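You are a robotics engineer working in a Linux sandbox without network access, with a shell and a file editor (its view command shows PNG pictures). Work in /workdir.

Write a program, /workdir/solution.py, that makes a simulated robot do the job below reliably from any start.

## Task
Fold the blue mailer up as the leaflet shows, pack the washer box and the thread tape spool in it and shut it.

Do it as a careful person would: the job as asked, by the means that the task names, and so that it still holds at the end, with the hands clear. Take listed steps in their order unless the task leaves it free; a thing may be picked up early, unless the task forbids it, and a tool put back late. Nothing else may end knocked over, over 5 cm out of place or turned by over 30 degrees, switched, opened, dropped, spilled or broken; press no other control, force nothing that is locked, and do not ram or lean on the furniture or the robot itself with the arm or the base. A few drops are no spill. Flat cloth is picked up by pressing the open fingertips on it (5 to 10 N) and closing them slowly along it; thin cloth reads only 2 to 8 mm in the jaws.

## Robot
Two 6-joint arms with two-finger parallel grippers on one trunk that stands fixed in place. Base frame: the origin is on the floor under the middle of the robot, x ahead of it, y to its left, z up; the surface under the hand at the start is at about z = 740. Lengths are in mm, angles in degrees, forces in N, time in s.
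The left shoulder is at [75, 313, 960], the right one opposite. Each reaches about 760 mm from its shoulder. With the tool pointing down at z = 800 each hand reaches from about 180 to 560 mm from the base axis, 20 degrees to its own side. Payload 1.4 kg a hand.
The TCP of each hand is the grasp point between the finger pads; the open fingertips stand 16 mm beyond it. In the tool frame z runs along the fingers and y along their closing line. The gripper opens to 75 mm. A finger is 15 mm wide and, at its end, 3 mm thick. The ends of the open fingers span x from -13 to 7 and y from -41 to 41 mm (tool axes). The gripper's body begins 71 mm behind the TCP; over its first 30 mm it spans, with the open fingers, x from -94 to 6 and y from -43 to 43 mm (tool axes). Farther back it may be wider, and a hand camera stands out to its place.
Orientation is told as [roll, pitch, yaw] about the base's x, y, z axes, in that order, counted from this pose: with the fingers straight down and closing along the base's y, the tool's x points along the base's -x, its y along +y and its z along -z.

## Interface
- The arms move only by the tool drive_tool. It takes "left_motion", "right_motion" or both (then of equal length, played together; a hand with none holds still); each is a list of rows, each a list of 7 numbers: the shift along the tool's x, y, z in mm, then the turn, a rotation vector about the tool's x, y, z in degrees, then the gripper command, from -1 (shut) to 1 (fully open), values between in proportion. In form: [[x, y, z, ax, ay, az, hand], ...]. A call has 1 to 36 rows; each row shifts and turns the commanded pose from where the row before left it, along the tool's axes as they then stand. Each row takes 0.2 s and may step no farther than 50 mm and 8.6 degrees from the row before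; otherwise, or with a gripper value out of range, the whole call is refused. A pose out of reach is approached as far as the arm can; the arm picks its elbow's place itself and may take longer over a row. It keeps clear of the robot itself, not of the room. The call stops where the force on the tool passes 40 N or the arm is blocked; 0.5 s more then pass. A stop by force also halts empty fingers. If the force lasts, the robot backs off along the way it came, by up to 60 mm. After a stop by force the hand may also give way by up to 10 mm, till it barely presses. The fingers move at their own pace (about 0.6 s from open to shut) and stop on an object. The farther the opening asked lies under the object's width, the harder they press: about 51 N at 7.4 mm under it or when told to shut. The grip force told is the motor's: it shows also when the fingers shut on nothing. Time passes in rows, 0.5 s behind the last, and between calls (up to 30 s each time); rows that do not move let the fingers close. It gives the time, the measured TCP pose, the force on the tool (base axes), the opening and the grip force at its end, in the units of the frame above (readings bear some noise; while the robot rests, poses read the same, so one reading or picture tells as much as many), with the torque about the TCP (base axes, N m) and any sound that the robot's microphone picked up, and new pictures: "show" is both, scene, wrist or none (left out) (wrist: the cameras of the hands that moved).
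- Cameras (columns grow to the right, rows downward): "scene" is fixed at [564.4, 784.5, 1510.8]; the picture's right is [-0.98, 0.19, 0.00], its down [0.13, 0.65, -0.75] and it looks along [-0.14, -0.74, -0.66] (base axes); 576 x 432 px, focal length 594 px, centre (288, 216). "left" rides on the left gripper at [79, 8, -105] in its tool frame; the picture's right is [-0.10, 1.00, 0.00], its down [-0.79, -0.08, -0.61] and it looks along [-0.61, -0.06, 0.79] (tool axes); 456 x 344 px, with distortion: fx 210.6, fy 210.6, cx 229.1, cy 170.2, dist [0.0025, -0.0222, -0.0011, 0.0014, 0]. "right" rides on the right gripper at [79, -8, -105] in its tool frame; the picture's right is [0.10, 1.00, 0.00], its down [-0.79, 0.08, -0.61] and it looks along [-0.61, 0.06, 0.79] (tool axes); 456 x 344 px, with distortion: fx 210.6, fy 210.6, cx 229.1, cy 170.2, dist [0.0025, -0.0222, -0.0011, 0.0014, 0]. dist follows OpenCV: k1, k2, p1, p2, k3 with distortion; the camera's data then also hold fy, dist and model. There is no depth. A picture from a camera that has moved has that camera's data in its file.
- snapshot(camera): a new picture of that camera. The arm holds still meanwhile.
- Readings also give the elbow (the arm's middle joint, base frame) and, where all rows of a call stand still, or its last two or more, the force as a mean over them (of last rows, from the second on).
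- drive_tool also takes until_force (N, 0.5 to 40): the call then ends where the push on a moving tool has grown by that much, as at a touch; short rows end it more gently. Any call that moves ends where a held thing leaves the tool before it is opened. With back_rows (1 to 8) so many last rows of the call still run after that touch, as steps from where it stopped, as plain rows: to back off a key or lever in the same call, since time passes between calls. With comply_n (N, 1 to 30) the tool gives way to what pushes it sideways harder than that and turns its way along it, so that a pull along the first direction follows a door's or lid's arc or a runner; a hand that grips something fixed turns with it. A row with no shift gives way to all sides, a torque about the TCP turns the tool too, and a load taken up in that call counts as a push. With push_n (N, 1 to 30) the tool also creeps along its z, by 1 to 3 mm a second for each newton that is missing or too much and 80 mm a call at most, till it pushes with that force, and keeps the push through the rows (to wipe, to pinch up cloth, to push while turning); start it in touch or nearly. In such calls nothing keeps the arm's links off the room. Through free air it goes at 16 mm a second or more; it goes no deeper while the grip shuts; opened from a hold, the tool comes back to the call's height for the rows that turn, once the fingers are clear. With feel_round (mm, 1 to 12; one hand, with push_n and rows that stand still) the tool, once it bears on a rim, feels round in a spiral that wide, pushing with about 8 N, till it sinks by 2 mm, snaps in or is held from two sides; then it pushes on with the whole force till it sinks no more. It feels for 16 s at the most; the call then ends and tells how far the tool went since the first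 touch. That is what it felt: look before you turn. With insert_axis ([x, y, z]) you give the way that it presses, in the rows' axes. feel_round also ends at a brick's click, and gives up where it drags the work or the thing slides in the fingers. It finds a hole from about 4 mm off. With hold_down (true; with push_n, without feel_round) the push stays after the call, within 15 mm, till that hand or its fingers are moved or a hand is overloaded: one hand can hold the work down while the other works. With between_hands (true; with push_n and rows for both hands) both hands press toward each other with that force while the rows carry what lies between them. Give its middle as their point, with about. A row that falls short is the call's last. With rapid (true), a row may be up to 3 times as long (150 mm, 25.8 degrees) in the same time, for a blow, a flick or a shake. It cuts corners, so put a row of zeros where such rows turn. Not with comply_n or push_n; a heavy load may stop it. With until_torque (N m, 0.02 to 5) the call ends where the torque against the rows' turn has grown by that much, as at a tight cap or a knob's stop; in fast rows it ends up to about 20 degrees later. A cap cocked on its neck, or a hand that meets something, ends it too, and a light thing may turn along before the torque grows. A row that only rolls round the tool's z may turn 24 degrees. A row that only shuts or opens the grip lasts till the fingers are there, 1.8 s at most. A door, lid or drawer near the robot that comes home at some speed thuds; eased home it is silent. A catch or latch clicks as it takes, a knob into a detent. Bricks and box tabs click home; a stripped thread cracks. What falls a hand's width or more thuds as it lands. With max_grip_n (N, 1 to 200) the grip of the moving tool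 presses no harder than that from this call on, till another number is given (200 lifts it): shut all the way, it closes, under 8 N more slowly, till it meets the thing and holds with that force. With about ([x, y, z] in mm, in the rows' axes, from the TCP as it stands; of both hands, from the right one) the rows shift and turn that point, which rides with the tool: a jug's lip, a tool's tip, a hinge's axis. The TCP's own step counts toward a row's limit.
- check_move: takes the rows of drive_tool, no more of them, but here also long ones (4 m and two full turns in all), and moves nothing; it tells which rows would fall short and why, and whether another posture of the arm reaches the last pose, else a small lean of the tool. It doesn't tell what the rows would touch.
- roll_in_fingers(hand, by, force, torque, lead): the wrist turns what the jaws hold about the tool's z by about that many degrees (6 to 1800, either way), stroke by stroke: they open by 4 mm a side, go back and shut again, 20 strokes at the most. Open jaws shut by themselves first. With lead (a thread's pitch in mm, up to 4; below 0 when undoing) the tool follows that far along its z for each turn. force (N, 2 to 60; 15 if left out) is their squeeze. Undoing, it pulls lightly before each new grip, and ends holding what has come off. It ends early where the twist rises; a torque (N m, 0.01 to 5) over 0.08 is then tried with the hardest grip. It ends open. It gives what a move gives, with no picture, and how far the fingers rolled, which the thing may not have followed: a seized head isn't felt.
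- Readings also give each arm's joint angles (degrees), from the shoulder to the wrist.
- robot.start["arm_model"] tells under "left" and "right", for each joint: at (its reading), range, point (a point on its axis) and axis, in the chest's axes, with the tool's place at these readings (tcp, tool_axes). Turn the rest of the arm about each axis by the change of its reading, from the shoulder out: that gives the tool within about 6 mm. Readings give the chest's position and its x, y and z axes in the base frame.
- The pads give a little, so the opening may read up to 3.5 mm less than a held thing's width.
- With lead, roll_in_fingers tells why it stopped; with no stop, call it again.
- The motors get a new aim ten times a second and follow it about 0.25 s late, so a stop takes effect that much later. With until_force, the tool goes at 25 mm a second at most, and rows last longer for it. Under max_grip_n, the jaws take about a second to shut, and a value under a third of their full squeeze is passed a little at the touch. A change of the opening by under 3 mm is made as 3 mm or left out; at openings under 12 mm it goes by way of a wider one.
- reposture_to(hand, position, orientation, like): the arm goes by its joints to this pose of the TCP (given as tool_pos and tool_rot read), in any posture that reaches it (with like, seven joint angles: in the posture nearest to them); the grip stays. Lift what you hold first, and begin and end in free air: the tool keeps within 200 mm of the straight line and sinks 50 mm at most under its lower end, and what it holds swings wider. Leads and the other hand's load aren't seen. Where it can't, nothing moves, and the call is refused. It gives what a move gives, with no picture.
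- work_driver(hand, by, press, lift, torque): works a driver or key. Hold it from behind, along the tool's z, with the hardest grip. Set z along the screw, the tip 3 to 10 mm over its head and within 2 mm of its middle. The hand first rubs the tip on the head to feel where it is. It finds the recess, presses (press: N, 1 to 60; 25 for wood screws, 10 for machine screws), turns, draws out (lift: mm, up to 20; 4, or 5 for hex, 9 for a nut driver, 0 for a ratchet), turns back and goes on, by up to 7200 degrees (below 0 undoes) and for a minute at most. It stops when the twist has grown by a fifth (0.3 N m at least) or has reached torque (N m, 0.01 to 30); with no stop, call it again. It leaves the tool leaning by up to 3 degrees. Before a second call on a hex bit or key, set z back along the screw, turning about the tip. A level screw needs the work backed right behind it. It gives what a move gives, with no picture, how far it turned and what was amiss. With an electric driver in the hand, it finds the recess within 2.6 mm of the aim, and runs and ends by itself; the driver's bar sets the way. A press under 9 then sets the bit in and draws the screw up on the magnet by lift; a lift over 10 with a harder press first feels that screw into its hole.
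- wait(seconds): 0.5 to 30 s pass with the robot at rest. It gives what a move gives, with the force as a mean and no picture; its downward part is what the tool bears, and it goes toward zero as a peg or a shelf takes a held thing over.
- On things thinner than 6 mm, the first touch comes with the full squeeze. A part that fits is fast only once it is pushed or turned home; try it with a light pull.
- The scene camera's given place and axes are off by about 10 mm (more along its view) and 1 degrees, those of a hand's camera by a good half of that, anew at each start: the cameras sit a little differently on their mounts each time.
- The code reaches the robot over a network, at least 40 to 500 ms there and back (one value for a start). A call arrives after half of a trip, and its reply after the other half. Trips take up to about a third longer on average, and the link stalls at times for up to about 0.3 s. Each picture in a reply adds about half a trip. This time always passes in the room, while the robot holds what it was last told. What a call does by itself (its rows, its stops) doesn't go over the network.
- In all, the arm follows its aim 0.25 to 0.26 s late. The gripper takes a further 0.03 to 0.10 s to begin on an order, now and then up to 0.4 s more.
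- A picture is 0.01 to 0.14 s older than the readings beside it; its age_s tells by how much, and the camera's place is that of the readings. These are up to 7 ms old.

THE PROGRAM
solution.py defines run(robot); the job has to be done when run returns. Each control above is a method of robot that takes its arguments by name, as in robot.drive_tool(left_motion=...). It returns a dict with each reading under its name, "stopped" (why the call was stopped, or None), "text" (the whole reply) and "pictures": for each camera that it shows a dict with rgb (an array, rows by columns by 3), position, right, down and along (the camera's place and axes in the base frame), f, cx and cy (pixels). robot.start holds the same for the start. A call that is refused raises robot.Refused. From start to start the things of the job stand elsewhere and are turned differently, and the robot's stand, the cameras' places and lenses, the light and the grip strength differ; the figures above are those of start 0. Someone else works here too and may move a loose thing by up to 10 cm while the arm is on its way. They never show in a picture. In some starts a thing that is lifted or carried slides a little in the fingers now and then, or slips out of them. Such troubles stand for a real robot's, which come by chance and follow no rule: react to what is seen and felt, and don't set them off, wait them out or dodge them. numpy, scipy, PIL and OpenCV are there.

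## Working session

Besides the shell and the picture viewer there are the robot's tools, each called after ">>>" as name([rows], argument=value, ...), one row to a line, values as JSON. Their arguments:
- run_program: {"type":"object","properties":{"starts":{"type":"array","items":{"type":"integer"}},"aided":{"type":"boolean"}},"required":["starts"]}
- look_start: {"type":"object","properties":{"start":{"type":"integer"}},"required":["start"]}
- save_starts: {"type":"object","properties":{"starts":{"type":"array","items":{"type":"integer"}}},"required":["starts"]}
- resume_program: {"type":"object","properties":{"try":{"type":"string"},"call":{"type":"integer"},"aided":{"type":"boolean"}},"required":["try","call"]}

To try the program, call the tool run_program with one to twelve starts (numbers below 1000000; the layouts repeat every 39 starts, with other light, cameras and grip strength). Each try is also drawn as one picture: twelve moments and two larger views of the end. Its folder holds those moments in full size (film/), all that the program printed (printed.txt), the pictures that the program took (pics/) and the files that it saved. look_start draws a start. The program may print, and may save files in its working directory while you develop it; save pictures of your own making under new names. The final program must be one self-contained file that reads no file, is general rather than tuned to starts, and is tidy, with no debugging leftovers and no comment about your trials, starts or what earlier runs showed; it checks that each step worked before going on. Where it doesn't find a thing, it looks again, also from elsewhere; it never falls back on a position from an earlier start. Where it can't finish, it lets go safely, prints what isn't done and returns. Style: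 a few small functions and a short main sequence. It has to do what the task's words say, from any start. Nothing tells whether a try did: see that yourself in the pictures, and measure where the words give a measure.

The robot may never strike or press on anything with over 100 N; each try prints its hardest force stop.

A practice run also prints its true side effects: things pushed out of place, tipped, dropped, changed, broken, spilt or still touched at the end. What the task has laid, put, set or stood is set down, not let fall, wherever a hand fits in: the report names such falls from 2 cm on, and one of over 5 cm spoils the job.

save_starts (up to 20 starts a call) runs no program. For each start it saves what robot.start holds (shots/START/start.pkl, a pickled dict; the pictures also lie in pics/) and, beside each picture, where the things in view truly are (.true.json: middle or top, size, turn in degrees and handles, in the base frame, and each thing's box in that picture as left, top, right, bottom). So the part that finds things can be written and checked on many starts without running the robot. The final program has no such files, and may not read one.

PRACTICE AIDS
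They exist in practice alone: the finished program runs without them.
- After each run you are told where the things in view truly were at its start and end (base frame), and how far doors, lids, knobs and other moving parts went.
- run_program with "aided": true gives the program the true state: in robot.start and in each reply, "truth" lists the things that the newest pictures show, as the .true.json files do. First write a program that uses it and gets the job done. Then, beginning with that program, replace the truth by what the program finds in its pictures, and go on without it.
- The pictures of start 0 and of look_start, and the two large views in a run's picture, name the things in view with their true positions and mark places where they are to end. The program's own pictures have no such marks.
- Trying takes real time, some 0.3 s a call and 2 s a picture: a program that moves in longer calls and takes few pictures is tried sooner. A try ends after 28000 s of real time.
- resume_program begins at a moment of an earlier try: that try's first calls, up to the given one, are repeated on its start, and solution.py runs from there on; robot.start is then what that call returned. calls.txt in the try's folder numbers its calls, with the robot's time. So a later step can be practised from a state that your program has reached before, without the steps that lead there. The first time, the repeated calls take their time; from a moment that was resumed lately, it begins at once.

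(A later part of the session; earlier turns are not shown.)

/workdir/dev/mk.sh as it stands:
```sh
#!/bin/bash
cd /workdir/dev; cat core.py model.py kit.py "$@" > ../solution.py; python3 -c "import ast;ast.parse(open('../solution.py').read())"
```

```bash
cd /workdir; ls src; wc -l src/*.py; cat src/mk.sh 2>/dev/null || cat mk.sh
```

```text
cell.py
core.py
dev.py
dry.py
lg.sh
lk.py
mk.sh
model.py
old
steps.py
steps_list.txt
t1.py
t10.py
t2.py
t3.py
t4.py
t5.py
t6.py
t7.py
t8.py
t9.py
tv.py
vision.py
x1.py
x2.py
  124 src/cell.py
  233 src/core.py
  114 src/dev.py
   60 src/dry.py
    7 src/lk.py
   77 src/model.py
  618 src/steps.py
   12 src/t1.py
    7 src/t10.py
    8 src/t2.py
   47 src/t3.py
   13 src/t4.py
    9 src/t5.py
   14 src/t6.py
   13 src/t7.py
    5 src/t8.py
    4 src/t9.py
   27 src/tv.py
  328 src/vision.py
    5 src/x1.py
    5 src/x2.py
 1730 total
#!/bin/bash
# mk.sh [experiment.py]: builds solution.py (with the dev harness if an experiment is given)
cd /workdir/src
cat core.py model.py vision.py cell.py steps.py ${1:+dev.py} $1 > ../solution.py
python3 -c "exec(open('../solution.py').read())"
```

```bash
cd /workdir/src; cat core.py model.py
```

```text
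import re
from copy import copy
from functools import cached_property
from itertools import product

import cv2
import numpy as np
from numpy.linalg import inv, norm
from scipy.spatial.transform import Rotation

TABLE = 740.0
UP = np.array([0, 0, 1.0])


# ---------------------------------------------------------------- geometry

def sin(degrees):
    return np.sin(np.radians(degrees))


def cos(degrees):
    return np.cos(np.radians(degrees))


def unit(v):
    return np.asarray(v, float) / norm(v)


def turn(axis, degrees):
    return cv2.Rodrigues(np.radians(degrees) * np.asarray(axis, float))[0]


def rotvec(R):
    return Rotation.from_matrix(R).as_rotvec(degrees=True)


def frame(R=np.eye(3), p=(0, 0, 0)):
    T = np.eye(4)
    T[:3, :3], T[:3, 3] = R, p
    return T


def twist(v):
    """The frame shifted by v[:3] (mm) and turned by the rotation vector v[3:] (degrees)."""
    return frame(turn(v[3:], 1), v[:3])


def hinge(point, axis, degrees):
    """The turn about an axis through this point."""
    R = turn(axis, degrees)
    return frame(R, point - R @ point)


def flat(x, y, yaw):
    """A frame that lies on the table."""
    return frame(turn(UP, yaw), [x, y, TABLE])


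def place(T):
    """x, y and yaw of a frame."""
    return np.array([T[0, 3], T[1, 3], np.degrees(np.arctan2(T[1, 0], T[0, 0]))])


def apply(T, points):
    return np.asarray(points, float) @ T[:3, :3].T + T[:3, 3]


def tilted(angle):
    """The direction that leans from the vertical toward x by this angle."""
    return np.array([sin(angle), 0, cos(angle)])


def pointing(z, x):
    """The orientation with the fingers along z and the camera's side toward x."""
    z = unit(z)
    x = unit(x - z * np.dot(x, z))
    return np.c_[x, np.cross(z, x), z]


# ---------------------------------------------------------------- arms
# A side, of the robot or of the mailer, is 1 (right) or -1 (left).

NAME = {1: "right", -1: "left"}
JOINT_RANGE = np.array([[-148, 173], [-88, 118], [2, 175], [-88, 88], [2, 178], [-118, 118]], float)
JOINT_STIFFNESS = np.radians([80, 80, 80, 10, 10, 10]) * 1000      # N mm per degree
JOINT_LAG = np.array([.2, .65, .6, .3, .3, .35])                   # degrees that friction holds a joint back
TIP = frame(p=[0, 0, 16])                                          # the fingertips' frame in the tool's


def shoulder(side):
    return np.array([60, -300 * side, 960.])


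def forward(side, q):
    """The fingertip frame at the joint angles q, and its Jacobian (mm and radians per radian)."""
    chain = (([0, 0, side], q[0], [20, 0, 0]), ([0, 1, 0], q[1], [0, 0, 264]),
             ([0, 1, 0], q[2] - 90, [245, 0, 60]), ([0, 1, 0], q[3], [74, 0, 0]),
             ([0, 0, -side], q[4] - 90, [0, 0, 0]), ([side, 0, 0], q[5], [182.3, 0, -44]))
    R, p, axes, points = np.eye(3), shoulder(side), [], []
    for axis, angle, link in chain:
        axes.append(R @ axis)
        points.append(p)
        R = R @ turn(axis, angle)
        p = p + R @ link
    return frame(R @ [[0, 0, 1], [0, 1, 0], [-1, 0, 0]], p), np.c_[np.cross(axes, p - np.array(points)), axes].T


def inverse(side, T):
    """The joint angles that put the fingertip frame at T."""
    w, fore = apply(T, [-44, 0, -182.3]) - shoulder(side), np.hypot(245, 60)
    heading = np.degrees(np.arctan2(w[1], w[0]))
    R = turn(UP, -heading) @ T[:3, :3]
    pitch = 90 - np.degrees(np.arctan2(R[0, 2], -R[2, 2]))
    swing = np.degrees(np.arcsin(R[1, 2]))
    R = (turn([0, 1, 0], pitch) @ turn(UP, swing)).T @ R
    r, z = np.hypot(w[0], w[1]) - 20 - 74 * cos(pitch), w[2] + 74 * sin(pitch)
    bend = np.arccos(np.clip((r * r + z * z - 264 ** 2 - fore ** 2) / (2 * 264 * fore), -1, 1))
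    lean = np.degrees(np.arctan2(r, z) - np.arctan2(fore * np.sin(bend), 264 + fore * np.cos(bend)))
    elbow = np.degrees(bend + np.arctan2(60, 245))
    return np.array([side * heading, lean, elbow, pitch - lean - elbow + 90, 90 - side * swing,
                     side * np.degrees(np.arctan2(R[2, 1], R[1, 1]))])


FINGER = np.array([[0, 2, 8, 16, 26, 36, 46, 56, 87],              # from the tip: distance, thickness, width
                   [3, 3.4, 4.5, 5.9, 7.6, 11.6, 15.8, 20, 27], [10, 12, 18, 26, 35, 43, 52, 60, 78]]).T


def finger_parts(gap):
    """The fingers as convex sets of points in the fingertip frame."""
    sections = np.array([[[6, gap / 2, -d], [6, gap / 2 + thick, -d], [6 - wide, gap / 2 + d / 22, -d]]
                         for d, thick, wide in FINGER])
    return [sections[i:i + 2].reshape(-1, 3) * [1, s, 1] for i in range(len(FINGER) - 1) for s in (1, -1)]


BLOCKS = np.array([[[-94, -43, -117], [6, 43, -87]], [[-76, -30, -240], [-12, 30, -117]],      # palm, wrist, camera,
                   [[60, -18, -146], [100, 18, -110]], [[-20, -44, -16], [6, 44, 0]],          # open fingers
                   [[-45, -53, -46], [6, 53, -16]], [[-72, -60, -87], [6, 60, -46]]])
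HAND = [np.array(list(product(*np.linspace(low, high, 3).T))) for low, high in BLOCKS[:3]]


def outside(points, low, high):
    """How far the nearest of these points lies outside a block."""
    return norm(points - np.clip(points, low, high), axis=1).min()


def leeway(side, T):
    """How many degrees, or their like, the arm keeps at T from its joints' ends, a stretched elbow and the trunk."""
    q, trunk = inverse(side, T), outside(apply(T, np.vstack(HAND)), [-90, -430, 815], [150, 430, 895])
    return min(*(q - JOINT_RANGE[:, 0]), *(JOINT_RANGE[:, 1] - q), (q[2] - 22) / 2, (trunk - 40) / 2)


def clearance(T, points):
    """How far the open hand at T keeps from these points."""
    return min(outside(apply(inv(T), points), *block) for block in BLOCKS)


def camera_frame(picture):
    return frame(np.c_[picture["right"], picture["down"], picture["along"]], picture["position"])


class Aim:
    """Where the fingertips are to be, how far open, and the force and torque (N mm) that they are to exert."""

    def __init__(self, pose, gap, load=np.zeros(6), pace=30):
        self.pose, self.gap, self.load, self.pace = pose, gap, load, pace

    def shifted(self, by, pace=35):
        return Aim(frame(p=by) @ self.pose, self.gap, pace=pace)

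    def backed(self, distance, pace=35):
        return self.shifted(-distance * self.pose[:3, 2], pace)

    def opened(self, gap):
        return Aim(self.pose, gap, pace=self.pace)


def aim(F, point, wrist, camera, gap=0, other=None, force=(0, 0, 0), torque=(0, 0, 0), pace=20):
    """An aim told in the frame F, which may be mirrored, by the directions in which wrist and camera lie.
    The point is between the fingertips or, given the direction of the other finger, at one of them."""
    A = F[:3, :3]
    R, point = pointing(-A @ wrist, A @ camera), apply(F, point)
    if other is not None:
        point = point + R[:, 1] * np.sign(R[:, 1] @ A @ other) * gap / 2
    return Aim(frame(R, point), gap, np.r_[A @ force, np.linalg.det(A) * A @ torque], pace)


class Arm:
    """Turns aims into rows, making up for the joints' misreading, friction and softness."""

    def __init__(self, side, reply):
        self.side, self.name, self.errors, self.lead, self.cast = side, NAME[side], np.zeros(15), np.zeros(6), .31
        self.read(reply)
        self.restart(min(self.opening, 75))
        self.mount = self.told_mount = inv(self.reading) @ camera_frame(reply["pictures"][self.name])

    def read(self, reply):
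        R = Rotation.from_euler("xyz", reply[self.name + "_tool_rot"], degrees=True).as_matrix()
        self.reading = frame(R @ np.diag([-1, 1, -1]), reply[self.name + "_tool_pos"]) @ TIP
        self.q, self.opening = inverse(self.side, self.reading), reply[self.name + "_opening"]

    def restart(self, gap, lead=0):
        """Goes on from where the arm is, which is commanded to be so far ahead."""
        self.command, self.wanted, self.aim = forward(self.side, self.q + lead)[0], self.q, Aim(self.pose(), gap)

    def stand(self):
        """How the whole arm truly stands off its place."""
        return frame(p=shoulder(self.side)) @ twist(self.errors[6:12]) @ frame(p=-shoulder(self.side))

    def pose(self, q=None):
        return self.stand() @ forward(self.side, (self.q if q is None else q) + self.errors[:6])[0]

    def joints(self, pose):
        return np.clip(inverse(self.side, inv(self.stand()) @ pose) - self.errors[:6], *(JOINT_RANGE + [1, -1]).T)

    def count(self, aim):
        """How many rows the way to this aim takes."""
        way = inv(self.pose(self.wanted)) @ aim.pose
        turned = max(norm(rotvec(way[:3, :3])), *abs(self.joints(aim.pose) - self.wanted)[4:])
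        return int(max(norm(way[:3, 3]) / aim.pace, turned / min(7, aim.pace / 2),
                       norm(aim.load[:3] - self.aim.load[:3]) / 3)) + 1

    def rows(self, aim, count):
        rows, ends = [], (np.r_[self.wanted, self.aim.load, self.aim.gap], np.r_[self.joints(aim.pose), aim.load, aim.gap])
        for q, load, gap in (np.split(v, [6, 12]) for v in np.linspace(*ends, count + 1)[1:]):
            self.lead = np.clip(self.lead + 4 * (q - self.wanted), -JOINT_LAG, JOINT_LAG)
            strain = forward(self.side, q)[1].T @ load / JOINT_STIFFNESS
            step = TIP @ inv(self.command) @ forward(self.side, q + self.lead + strain)[0] @ inv(TIP)
            step = np.r_[step[:3, 3], rotvec(step[:3, :3])]
            step /= max(1, norm(step[:3]) / 49, norm(step[3:]) / 8.5)
            self.command, self.wanted = self.command @ inv(TIP) @ twist(step) @ TIP, q
            rows.append(np.r_[step, np.clip(gap / 37.5 - 1, -1, 1)].tolist())
        self.aim = aim
        return rows


# ---------------------------------------------------------------- the mailer
# Its frame lies under the middle of the floor panel, with x to the right and y toward the lid.
# A wall is 1 (back) or -1 (front).

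THICK = 3.0
WALL = {1: "back", -1: "front"}


def mirrored(points):
    return [(-x, y) for x, y in points[::-1]]


def build_panels():
    """name -> (parent, point on the crease, crease axis, outline), in the flat blank's frame."""
    across = {
        "floor": (None, 0, [(88.2, -53.9), (88.2, 53.9)]),
        "front": ("floor", -53.9, [(0.1, -100.9), (5.5, -102.4), (9.5, -106.4), (11, -111.9), (85, -111.9),
                                   (85, -53.9)]),
        "back": ("floor", 53.9, [(85, 53.9), (85, 111.9)]),
        "lid": ("back", 111.9, [(77, 111.9), (77, 216.6)]),
        "flap": ("lid", 216.6, [(73, 216.6), (73, 244), (71, 254), (65.4, 262.4), (57, 268), (47, 270)]),
    }
    ear = [(85, 57.5), (131, 57.5), (134.6, 61), (134.6, 94), (110, 108), (85, 110)]
    sides = {
        "outer": ("floor", 88.2, [(88.2, -54.5), (146.2, -54.5), (146.2, 54.5), (88.2, 54.5)]),
        "top": ("outer", 146.2, [(146.2, -51), (153.2, -51), (153.2, 51), (146.2, 51)]),
        "inner": ("top", 153.2, [(153.2, -51), (208, -48), (208, 48), (153.2, 51)]),
        "front ear": ("front", 85, [(x, -y) for x, y in ear[::-1]]),
        "back ear": ("back", 85, ear),
        "wing": ("lid", 77, [(77, 114), (87, 117), (97, 123), (108, 133), (118, 146), (126, 160), (126, 193),
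                             (77, 210)]),
    }
    panels = {name: (parent, (0, y), (np.sign(y), 0), half + mirrored(half))
              for name, (parent, y, half) in across.items()}
    for side in NAME:
        for name, (parent, x, outline) in sides.items():
            panels[named(side, name)] = (named(side, parent) if parent in sides else parent, (side * x, 0),
                                         (0, -side), outline if side > 0 else mirrored(outline))
    return panels


def named(side, part):
    return f"{NAME[side]} {part}"


def panel_at(points):
    """Which panel, counted from 1, lies at these points of the flat blank."""
    i = np.clip(np.nan_to_num(points[..., :2]) * 2 + 600, 0, 1199).round().astype(int)
    return LAYOUT[i[..., 1], i[..., 0]]


def build_rims():
    """The panels' outlines in short pieces: each piece's panel, its two ends and its outward normal."""
    layout, pieces = np.zeros((1200, 1200), np.uint8), []
    for index, (*_, outline) in enumerate(PANELS.values()):
        corners = np.c_[outline, np.zeros(len(outline))]
        cv2.fillPoly(layout, [np.int32(corners[:, :2] * 2 + 600.5)], index + 1)
        for a, b in zip(corners, np.roll(corners, -1, 0)):
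            line = np.linspace(a, b, int(norm(b - a) / 9) + 2)
            pieces += [(index, p, q, np.cross(unit(b - a), UP)) for p, q in zip(line, line[1:])]
    return layout, *map(np.array, zip(*pieces))


PANELS = build_panels()
LAYOUT, RIM_PANEL, RIM_START, RIM_END, RIM_NORMAL = build_rims()
RIM_CORNERS = np.stack([RIM_START, RIM_END, RIM_END + THICK * UP, RIM_START + THICK * UP], 1)
RIM_IS_CUT = panel_at((RIM_START + RIM_END) / 2 + RIM_NORMAL) == 0


def panel_frames(angles):
    """Where each panel's flat coordinates lie in the mailer's frame, at these crease angles."""
    frames = {None: np.eye(4)}
    for name, (parent, point, axis, _) in PANELS.items():
        frames[name] = frames[parent] @ hinge([*point, THICK / 2], [*axis, 0], angles.get(name, 0))
    return np.array([frames[name] for name in PANELS])
```

```bash
cd /workdir/src; cat vision.py cell.py
```

```text
# ---------------------------------------------------------------- vision

def shrunk(image, factor):
    return cv2.resize(image, None, fx=1 / factor, fy=1 / factor, interpolation=cv2.INTER_AREA)


def grown(mask, by):
    disc = cv2.getStructuringElement(cv2.MORPH_ELLIPSE, (2 * by + 1, 2 * by + 1))
    return cv2.dilate(np.uint8(mask), disc) > 0


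class View:
    """A hand's picture, rid of distortion."""

    def __init__(self, arm, other, picture):
        self.arm, self.gap, self.other = arm, arm.opening, copy(other)
        self.q = inverse(arm.side, camera_frame(picture) @ inv(arm.told_mount))
        self.K = np.array([[picture["f"], 0, picture["cx"]], [0, picture["fy"], picture["cy"]], [0, 0, 1]])
        self.rgb = cv2.undistort(picture["rgb"], self.K, np.array(picture["dist"]))

    @cached_property
    def known(self):
        """The pixels that neither a hand nor the dark robot covers."""
        to_camera = inv(self.pose()) @ self.other.pose()
        hands = [apply(inv(self.arm.mount), part) for part in finger_parts(self.gap) + HAND[:1]]
        hands += [apply(to_camera, part) for part in finger_parts(self.other.opening) + HAND]
        dark = (self.rgb.max(2) < 60) & (self.tint(2, 0) < self.arm.cast - .25)
        hidden = (self.paint(hands) > 0) | (cv2.blur(np.float32(dark), (5, 5)) > .7) | ~self.rgb.any(2)
        return np.float32(~grown(hidden, 4))

    @cached_property
    def blue(self):
        return self.matte(self.tint(2, 0) > self.arm.cast - .18)

    def tint(self, a, b):
        """By what share one colour channel outweighs another."""
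        rgb = cv2.GaussianBlur(np.float32(self.rgb), (0, 0), .6)
        return (rgb[..., a] - rgb[..., b]) / (rgb[..., a] + rgb[..., b] + 6)

    def matte(self, mask):
        """The mask with soft edges, where the colour is a mixture of the colours on either side."""
        def around(core):
            core = np.float32(core)[..., None]
            return cv2.GaussianBlur(rgb * core, (0, 0), 1.5) / (cv2.GaussianBlur(core, (0, 0), 1.5)[..., None] + 1e-9)
        rgb = np.float32(self.rgb)
        inner, outer = around(mask), around(~grown(mask, 1) | ~mask & ~grown(~grown(mask, 1), 2))
        share = ((rgb - outer) * (inner - outer)).sum(2) / (((inner - outer) ** 2).sum(2) + 1)
        return np.float32(np.where(grown(mask, 2) & grown(~mask, 1), np.clip(share, 0, 1), mask))

    def pose(self):
        return self.arm.pose(self.q) @ frame(turn(self.arm.errors[12:], 1)) @ self.arm.mount

    def pixels(self, points, zoom=1):
        """Where points in the camera's frame show."""
        rays = points[..., :2] / np.maximum(points[..., 2:], 8)
        return (rays * self.K.diagonal()[:2] + self.K[:2, 2] + .5) * zoom - .5

    def canvas(self, zoom):
        return np.zeros(np.int32(np.array(self.rgb.shape[:2]) * zoom), np.uint8)

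    def paint(self, solids, zoom=1):
        """The silhouette of convex sets of points in the camera's frame."""
        image = self.canvas(zoom)
        for solid in solids:
            if solid[:, 2].max() > 8:
                cv2.fillPoly(image, [cv2.convexHull(np.int32(self.pixels(solid, zoom) * 16))], 255, shift=4)
        return image

    def paint_mailer(self, frames, zoom=1):
        """Where panels, placed in the camera's frame, would show blue: on their faces, but not on cut edges."""
        own = frames[RIM_PANEL]
        corners = RIM_CORNERS @ own[:, :3, :3].transpose(0, 2, 1) + own[:, None, :3, 3]
        pixels, image = np.int32(self.pixels(corners, zoom) * 16), self.canvas(zoom)
        middles, back = corners.mean(1), inv(frames)
        for index, height in enumerate(back[:, 2, 3]):
            cv2.fillPoly(image, [pixels[RIM_PANEL == index, 3 if height > THICK / 2 else 0]], 255, shift=4)
        cuts = np.flatnonzero(RIM_IS_CUT & (np.einsum("nij,nj,ni->n", own[:, :3, :3], RIM_NORMAL, middles) < 0))
        rays, eye = middles[cuts] @ back[:, :3, :3].transpose(0, 2, 1), back[:, None, :3, 3]
        reach, panels = (THICK / 2 - eye[..., 2]) / (rays[..., 2] + 1e-9), np.arange(len(frames))[:, None]
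        hides = (reach > 0) & (reach < .99) & (panel_at(eye + reach[..., None] * rays) == panels + 1)
        cv2.fillPoly(image, pixels[cuts[~(hides & (panels != RIM_PANEL[cuts])).any(0)]], 0, shift=4)
        return image

    def point_at(self, pixel, height):
        """The point at this height over the table that shows at this pixel."""
        camera = self.pose()
        ray = camera[:3, :3] @ inv(self.K) @ [*pixel, 1]
        return camera[:3, 3] + ray * (TABLE + height - camera[2, 3]) / min(ray[2], -.01)

    def from_above(self, image, height=0):
        """An image of this view as it maps onto the table's grid."""
        points = apply(inv(self.pose()), GRID + height * UP)
        mapped = cv2.remap(np.float32(image), np.float32(self.pixels(points)), None, cv2.INTER_LINEAR)
        return mapped * (points[..., 2] > 8)


def align(scenes, spread, step, blurs):
    """The parameters, expected within spread of zero, with which painted images match seen ones best, and the
    information that the images give on them. A scene is a seen image, where it is known, a function that paints
    it and the parameters that this takes. A step moves the painted edges by about a pixel."""
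    v, prior = np.zeros(len(spread)), np.diag(np.power(spread, -2.))
    for blur in blurs:
        information, pull = np.zeros_like(prior), -prior @ v
        for seen, known, paint, used in scenes:
            def painted(change=0):
                return shrunk(paint((v + change)[used], 4 / blur), 4) * weight / 255

            def soft(image):
                return cv2.GaussianBlur(image, (0, 0), 1).ravel()
            weight = shrunk(known, blur)
            miss = soft(shrunk(seen * known, blur) - painted())
            J = np.array([soft(painted(h) - painted(-h)) / h.sum() / 2 for h in np.diag(step)[used] * blur / 2])
            weighted = J * .5 * min(blur, 3) ** 3 / (1 + (miss / .35) ** 2) ** 2
            information[np.ix_(used, used)] += weighted @ J.T
            pull[used] += weighted @ miss
        v = v + np.linalg.solve(information + prior, pull)
    return v, information


def find_mount(views):
    """Where the camera truly sits on the hand, from the open fingers, which are dark in all these views."""
    view, light = views[0], np.float32(np.max([v.rgb.max(2) for v in views], 0))
    parts, mount = finger_parts(view.gap)[:-2], view.arm.mount
    around, within = (f(cv2.blur(light, (2, 2)), np.ones((7, 7))) for f in (cv2.dilate, cv2.erode))
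    dark = np.where(around - within > 60, np.clip((around - light) / (around - within + 1), 0, 1), light < 110)
    known = grown(view.paint([apply(inv(mount), part) for part in parts[:-4]]), 22)
    known[int(len(known) * .62):] = False

    def paint(v, zoom):
        return view.paint([apply(inv(mount @ twist(v)), part) for part in parts], zoom)
    v, _ = align([(np.float32(dark), np.float32(known), paint, range(6))], [5, 5, 5, .5, .5, .5],
                 [.7, .7, 1.5, .3, .3, .8], (8, 8, 8, 4, 4, 2, 2, 1, 1, 1))
    return mount @ twist(v)


def search_mailer(views, pose, angles, creases):
    """The mailer's rough pose, the rough angles of these creases and their mismatch, by ever smaller trials."""
    scenes = [(view, inv(view.pose()), shrunk(view.blue, 2), shrunk(view.known, 2)) for view in views]

    def mismatch(pose, angles):
        frames = pose @ panel_frames(angles)
        return sum((known * (seen - view.paint_mailer(to_camera @ frames, .5) / 255) ** 2).sum()
                   for view, to_camera, seen, known in scenes) / len(views)
    moves = np.vstack([np.zeros(3), np.eye(3), -np.eye(3)])
    for step in [40] * 5 + [20] * 5 + [10] * 4:
        poses = [pose @ twist(step * np.array([x, y, 0, 0, 0, yaw / 3])) for x, y, yaw in moves]
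        pose = min(poses, key=lambda each: mismatch(each, angles) + 30 * (each is not poses[0]))
        for crease in creases:
            tries = [{**angles, crease: np.clip(angles[crease] + d * step, 0, 120)} for d in (0, -2, -1, 1, 2)]
            angles = min(tries, key=lambda each: mismatch(pose, each) + 30 * (each is not tries[0]))
    return pose, angles, mismatch(pose, angles)


def agreement(view, painted, seen):
    """The share of the painted and the nearby seen pixels that coincide."""
    painted = painted > 127
    return (view.known * seen * painted).sum() / ((view.known * np.maximum(seen, painted) * grown(painted, 10)).sum() + 20)


def fit_mailer(views, pose, angles, doubts):
    """The mailer's pose on the table and its crease angles, of which those in doubts may be off by so much."""
    n = 3 + len(doubts)

    def state(v):
        return pose @ twist([*v[:2], 0, 0, 0, v[2]]), {**angles, **{c: angles[c] + d for c, d in zip(doubts, v[3:])}}

    def scene(index, view):
        def paint(v, zoom):
            placed, bent = state(v)
            return view.paint_mailer(twist(v[n:]) @ to_camera @ placed @ panel_frames(bent), zoom)
        to_camera = inv(view.pose())
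        return view.blue, view.known, paint, np.r_[:n, n + 6 * index:n + 6 * index + 6]
    v, _ = align([scene(*each) for each in enumerate(views)],
                 [30, 30, 12, *doubts.values()] + [1, 1, 1, .25, .25, .25] * len(views),
                 [1.5, 1.5, .7] + [2] * len(doubts) + [1.5, 1.5, 3, .3, .3, .7] * len(views), (8, 8, 8, 4, 4, 2, 2, 1))
    return state(v)


def sight(view, pose):
    """The view, the flat blank's frame as the camera sees it, and the weight of that."""
    seen, frames = inv(view.pose()) @ pose, panel_frames({})
    scene = view.blue, view.known, lambda v, zoom: view.paint_mailer(seen @ twist(v) @ frames, zoom), range(6)
    v, information = align([scene], [20, 20, 10, 2.5, 2.5, 4], [1.2, 1.2, 1.5, .6, .6, .5], (8, 8, 8, 8, 4, 4, 2, 2, 1, 1))
    doubt = 1.5 * inv(information + 1e-4 * np.eye(6)) + np.diag([1, 1, 1, .2, .2, .2]) ** 2
    return view, seen @ twist(v), np.linalg.cholesky(inv(doubt)).T


ERROR_SPREAD = np.array([.4, 1, 1, 2, .8, 2.5, 3, 3, 3, .3, .7, .2, .3, .3, .3])      # joints, stand, camera's turn


def calibrate(arms, groups, poses):
    """Sets the arms' errors so that the sights of each group agree on where the blank lay, and gives these poses."""
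    def misses(v):
        arms[1].errors, arms[-1].errors = v[:15], v[15:30]
        offs = [(inv(view.pose() @ seen) @ flat(*lay), weight)
                for group, lay in zip(groups, v[30:].reshape(-1, 3)) for view, seen, weight in group]
        return np.ravel([weight @ np.r_[off[:3, 3], rotvec(off[:3, :3])] for off, weight in offs])
    v = np.concatenate([arms[1].errors, arms[-1].errors, *map(place, poses)])
    prior, miss = np.diag([*ERROR_SPREAD ** -2] * 2 + [1e-6] * (len(v) - 30)), misses(v)
    J = np.array([misses(v + h) - miss for h in np.eye(len(v)) / 10]) * 10
    for usual in (3000, 300, 100, 30, 20, 20, 20):
        weighted = J / np.repeat(1 + ((miss.reshape(-1, 6) ** 2).sum(1) / usual) ** 2, 6)
        v = v - np.linalg.solve(weighted @ J.T + prior, weighted @ miss + prior @ v)
        miss = misses(v)
    return [flat(*lay) for lay in v[30:].reshape(-1, 3)]


# ---------------------------------------------------------------- the table, as a grid of cells

CELL = 4
GRID = np.dstack([*np.mgrid[60:860:CELL, -640:760:CELL], np.full((200, 350), TABLE)])


def mosaic(views, images, height=0):
    """The mean of these views' images on the table's grid, and where any of them knows the table."""
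    weights = [v.from_above(v.known, height) / norm(GRID - v.pose()[:3, 3], axis=2) ** 4 for v in views]
    total = sum(weights)
    return sum(w * v.from_above(i, height) for w, v, i in zip(weights, views, images)) / (total + 1e-20), total > 0


def footprint(pose):
    """The cells that the flat blank covers at this pose."""
    return panel_at(apply(inv(pose), GRID)) > 0


def find_blank(views):
    """The rough pose of the flat blank, by its outline in the views' blue, or None."""
    blue, known = mosaic(views, [v.blue for v in views])
    around = np.dstack([*np.mgrid[-280:281:CELL, -280:281:CELL], np.zeros((141, 141))])
    best = (0, None)
    for yaw in range(-180, 180, 4):
        shape = np.float32(panel_at(around @ turn(UP, yaw)) > 0)
        score = cv2.filter2D(np.float32((2 * blue - 1) * known), -1, shape / shape.sum(), borderType=0)
        best = max(best, (score.max(), flat(*GRID.reshape(-1, 3)[score.argmax(), :2], yaw)), key=lambda b: b[0])
    return best[1] if best[0] > .35 else None


def wood(view, ring):
    """How much each pixel looks like the table's top in this ring of cells, which is yellower than the floor."""
    _, green, blue = cv2.split(cv2.blur(np.float32(view.rgb), (3, 3)))
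    yellow, tint = green - blue, view.tint(1, 2)
    seen = ring & (view.from_above(view.known) > .9) & (view.from_above(yellow) > 15)
    if seen.sum() < 400:
        return None
    level, hue = (np.percentile(view.from_above(image)[seen], 65) for image in (yellow, tint))
    return np.clip(yellow / level * 2.5 - 1.1, 0, 1) * (tint < hue + .08)


class Table:
    """The table's near edge, and how far each cell lies from any edge or large thing."""

    def __init__(self, views, blank):
        under = grown(footprint(blank), 3)
        tops = {view: top for view in views if (top := wood(view, grown(under, 25) & ~under)) is not None}
        free = under | (mosaic(tops, tops.values())[0] > .4)
        self.room = CELL * cv2.distanceTransform(np.uint8(~grown(~grown(~grown(~free, 2), 13), 11)), cv2.DIST_L2, 5)
        for _ in range(2):
            top, known = mosaic(tops, tops.values())
            used = known & ~under & (norm(GRID - blank[:3, 3], axis=2) < 520)
            self.inward, self.edge = max(self.edges(GRID[used], top[used]), key=lambda edge: edge[0])[1:]
            tops = {view: top for view, top in tops.items() if self.depth(view.pose()[:3, 3]) > 0} or tops

    @staticmethod
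    def edges(points, top):
        """For each direction, the sharpest step from no table to table along it."""
        for heading in range(-80, 81):
            inward = np.array([cos(heading), sin(heading), 0])
            bins = np.int32(np.clip(points @ inward / CELL, 0, 150))
            sums, counts = (np.convolve(np.bincount(bins, w, 151), np.ones(5), "valid") for w in (top, None))
            steps = (sums[5:] / (counts[5:] + 60) + (counts[:-5] - sums[:-5]) / (counts[:-5] + 60))[10:120]
            yield steps.max(), inward, (steps.argmax() + 15) * CELL

    def depth(self, points):
        """How far points lie within the near edge."""
        return np.asarray(points) @ self.inward - self.edge

    def room_at(self, points):
        cells = np.round((np.asarray(points)[..., :2] - GRID[0, 0, :2]) / CELL)
        return self.room[tuple(np.int32(np.clip(cells, 0, np.array(self.room.shape) - 1)).T)]


# ---------------------------------------------------------------- the goods

class Good:
    """A thing to pack: its outline and height, the width at which it is gripped and its place in the box."""

    def __init__(self, name, outline, height, width, slot, shows):
        self.name, self.height, self.width, self.slot, self.shows = name, height, width, slot, shows
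        self.solid, self.round = np.array([(x, y, z) for x, y in outline for z in (0, height)]), len(outline) > 4


GOODS = (Good("thread tape spool", [(26 * cos(a), 26 * sin(a)) for a in range(0, 360, 15)], 16, 52, 31,
              lambda view: (view.blue > .5) & (view.tint(2, 1) > .08)),
         Good("washer box", list(product((-32.5, 32.5), (-22.5, 22.5))), 18, 45, -31,
              lambda view: (view.tint(1, 0) > .08) & (view.tint(1, 2) > 0)))


def fit_good(view, good, point, unknown):
    """How well the good's outline fits what stands out from the wood near this point, and its pose then."""
    def paint(pose, zoom=1):
        return view.paint([apply(inv(view.pose()) @ pose, good.solid)], zoom)
    poses = [flat(*point[:2], yaw) for yaw in range(0, 180, 180 if good.round else 15)]
    near, warmth = grown(paint(poses[0]), 25) & ~unknown, view.tint(0, 2)
    seen = view.matte((warmth < np.percentile(warmth[near], 75) / 2) & ~unknown)
    pose = max(poses, key=lambda each: agreement(view, paint(each), seen))
    scene = seen, view.known * ~unknown, lambda v, zoom: paint(pose @ twist([*v[:3], 0, 0, v[3]]), zoom), range(4)
    v, _ = align([scene], [15, 15, 2, .1 if good.round else 15], [1.5, 1.5, 1.5, 3], (4, 4, 4, 2, 2, 2, 1, 1))
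    pose = pose @ twist([*v[:3], 0, 0, v[3]])
    return agreement(view, paint(pose), seen), pose


def find_good(views, good, table, frames):
    """The good's pose on the table, beside the mailer whose panels lie at these frames, or None."""
    blobs = []
    for view in views:
        mailer = grown(view.paint_mailer(inv(view.pose()) @ frames), 5)
        _, _, stats, middles = cv2.connectedComponentsWithStats(np.uint8(grown(good.shows(view) * view.known * ~mailer, 2)))
        for area, middle in zip(stats[1:, 4], middles[1:]):
            point = view.point_at(middle, good.height - 4)
            if 500 < area * (norm(point - view.pose()[:3, 3]) / view.K[0, 0]) ** 2 < 9000 and table.room_at(point) > 8:
                blobs.append((area, view, point, mailer))
    for _, view, point, mailer in sorted(blobs, key=lambda blob: -blob[0])[:8]:
        fit, pose = fit_good(view, good, point, mailer)
        if fit > .72:
            return flat(*place(pose))
    return None


# ---------------------------------------------------------------- the robot at work

class Trouble(Exception):
    """A step has gone wrong."""


def check(condition, otherwise):
    if not condition:
        raise Trouble(otherwise)


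def sided(box, side):
    """The mailer's frame, mirrored so that x points to this side."""
    return box @ np.diag([side, 1, 1, 1])


def home(box, side):
    """Where a hand waits beside the mailer, and sees all of it."""
    return aim(sided(box, side), [190, -50, 150], [.62, -.2, .75], [0, -1, 0], 75, pace=40)


class Cell:
    """The robot, and what it knows of the table and the things on it."""

    def __init__(self, robot):
        self.robot, self.arms = robot, {side: Arm(side, robot.start) for side in NAME}
        self.angles, self.goods, self.sights, self.lays, self.clicks = dict.fromkeys(PANELS, 0), {}, [], [], 0
        self.box = self.table = self.bench = self.edge_pose = self.holder = self.grip = self.held = None

    def take_in(self, reply):
        self.clicks += str(reply.get("heard")).count("click")
        for arm in self.arms.values():
            arm.read(reply)
        if self.holder:
            self.box = flat(*place(self.arms[self.holder].pose() @ self.grip))

    def play(self, legs, options):
        """Drives the arms along legs, each an aim for either or both, and gives those that a stop has left over."""
        rows, owners, held = {side: [] for side in legs[0]}, [], {side: arm.aim for side, arm in self.arms.items()}
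        for index, leg in enumerate(legs):
            owners += [index] * max(self.arms[side].count(each) for side, each in leg.items())
            for side, each in leg.items():
                rows[side] += self.arms[side].rows(each, owners.count(index))
        for first in range(0, len(owners), 36):
            motions = {NAME[side] + "_motion": each[first:first + 36] for side, each in rows.items()}
            reply = self.robot.drive_tool(**motions, **options)
            self.take_in(reply)
            stop = reply["stopped"] and reply["text"]
            if stop or any("out of reach" in key for key in reply):
                row = re.search(r"stopped in row (\d+)", stop or "")
                legs = legs[owners[min(first + (int(row[1]) - 1 if row else 36), len(owners) - 1)]:]
                for side, arm in self.arms.items():
                    arm.restart(legs[0].get(side, held[side]).gap)
                check(not stop or "left the tool" in stop, reply["stopped"])
                return [{**held, **leg} for leg in legs]
        return []

    def move(self, ways, **options):
        """Takes the hands through their lists of aims, in step with each other."""
        count = max(map(len, ways.values()))
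        legs = [{side: way[min(i, len(way) - 1)] for side, way in ways.items()} for i in range(count)]
        for _ in range(3):
            legs, options = self.play(legs, options), {}
            if not legs:
                return
        check(all(norm(self.arms[side].pose()[:3, 3] - each.pose[:3, 3]) < 25 for side, each in legs[-1].items()),
              "a hand can't get to its place")

    def go(self, side, *aims, **options):
        self.move({side: aims}, **options)

    def rest(self, ways):
        """Takes the hands along these ways to their waiting places."""
        self.move({side: [*way, home(self.bench, side)] for side, way in ways.items()})
        for side in ways:
            self.arms[side].restart(75, self.arms[side].lead)

    def wait(self, seconds):
        self.take_in(self.robot.wait(seconds=seconds))

    def hold(self, side):
        """From now on the mailer goes with this hand, or with none."""
        self.holder = side
        if side:
            self.grip, self.held = inv(self.arms[side].pose()) @ self.box, self.arms[side].aim

    def work(self, *aims):
        """Moves the free hand while the holding one bears up against its push."""
        def braced(each):
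            point, level = each.pose[:3, 3], each.load[:3] * [1, 1, 0]
            lever = self.box[:3, 1] * (apply(inv(self.box), point)[1] - 54)
            torque = np.cross(point - self.held.pose[:3, 3], level) + np.cross(lever, each.load[:3] - level)
            return Aim(self.held.pose, self.held.gap, self.held.load - np.r_[level, torque], each.pace)
        self.move({-self.holder: aims, self.holder: [braced(each) for each in aims]})

    def view(self, side):
        return View(self.arms[side], self.arms[-side], self.robot.snapshot(camera=NAME[side])["pictures"][NAME[side]])

    def tour(self, F, stations):
        """Both hands' views from these stations, each a point and the directions of wrist and camera."""
        views = []
        for station in stations:
            self.move({side: [aim(F @ np.diag([side, 1, 1, 1]), *station, 75, pace=45)] for side in NAME})
            views += [self.view(side) for side in NAME]
        return views

    def see_blank(self, views):
        """Finds the flat blank in these views, and learns the arms' errors from all that has been seen of it."""
        pose = search_mailer(views, self.box, {}, ())[0]
        self.sights.append([sight(view, pose) for view in views])
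        self.lays = calibrate(self.arms, self.sights, self.lays + [pose])
        self.box, self.table = self.lays[-1], Table([view for view, *_ in self.sights[0]], self.lays[0])

    def look(self, *guesses):
        """Finds the mailer and its angles with the free hands' cameras, given likely angles of the worked creases."""
        views, worked = [self.view(side) for side in NAME if side != self.holder], guesses[0] if guesses else {}
        found = [search_mailer(views, self.box, {**self.angles, **guess}, worked) for guess in guesses or [{}]]
        pose, angles, _ = min(found, key=lambda each: each[2])
        doubts = {crease: 15 if crease in worked else 3 for crease in PANELS if crease != "floor"}
        self.box, self.angles = fit_mailer(views, pose, angles, doubts)
        self.hold(self.holder)
        return views
```

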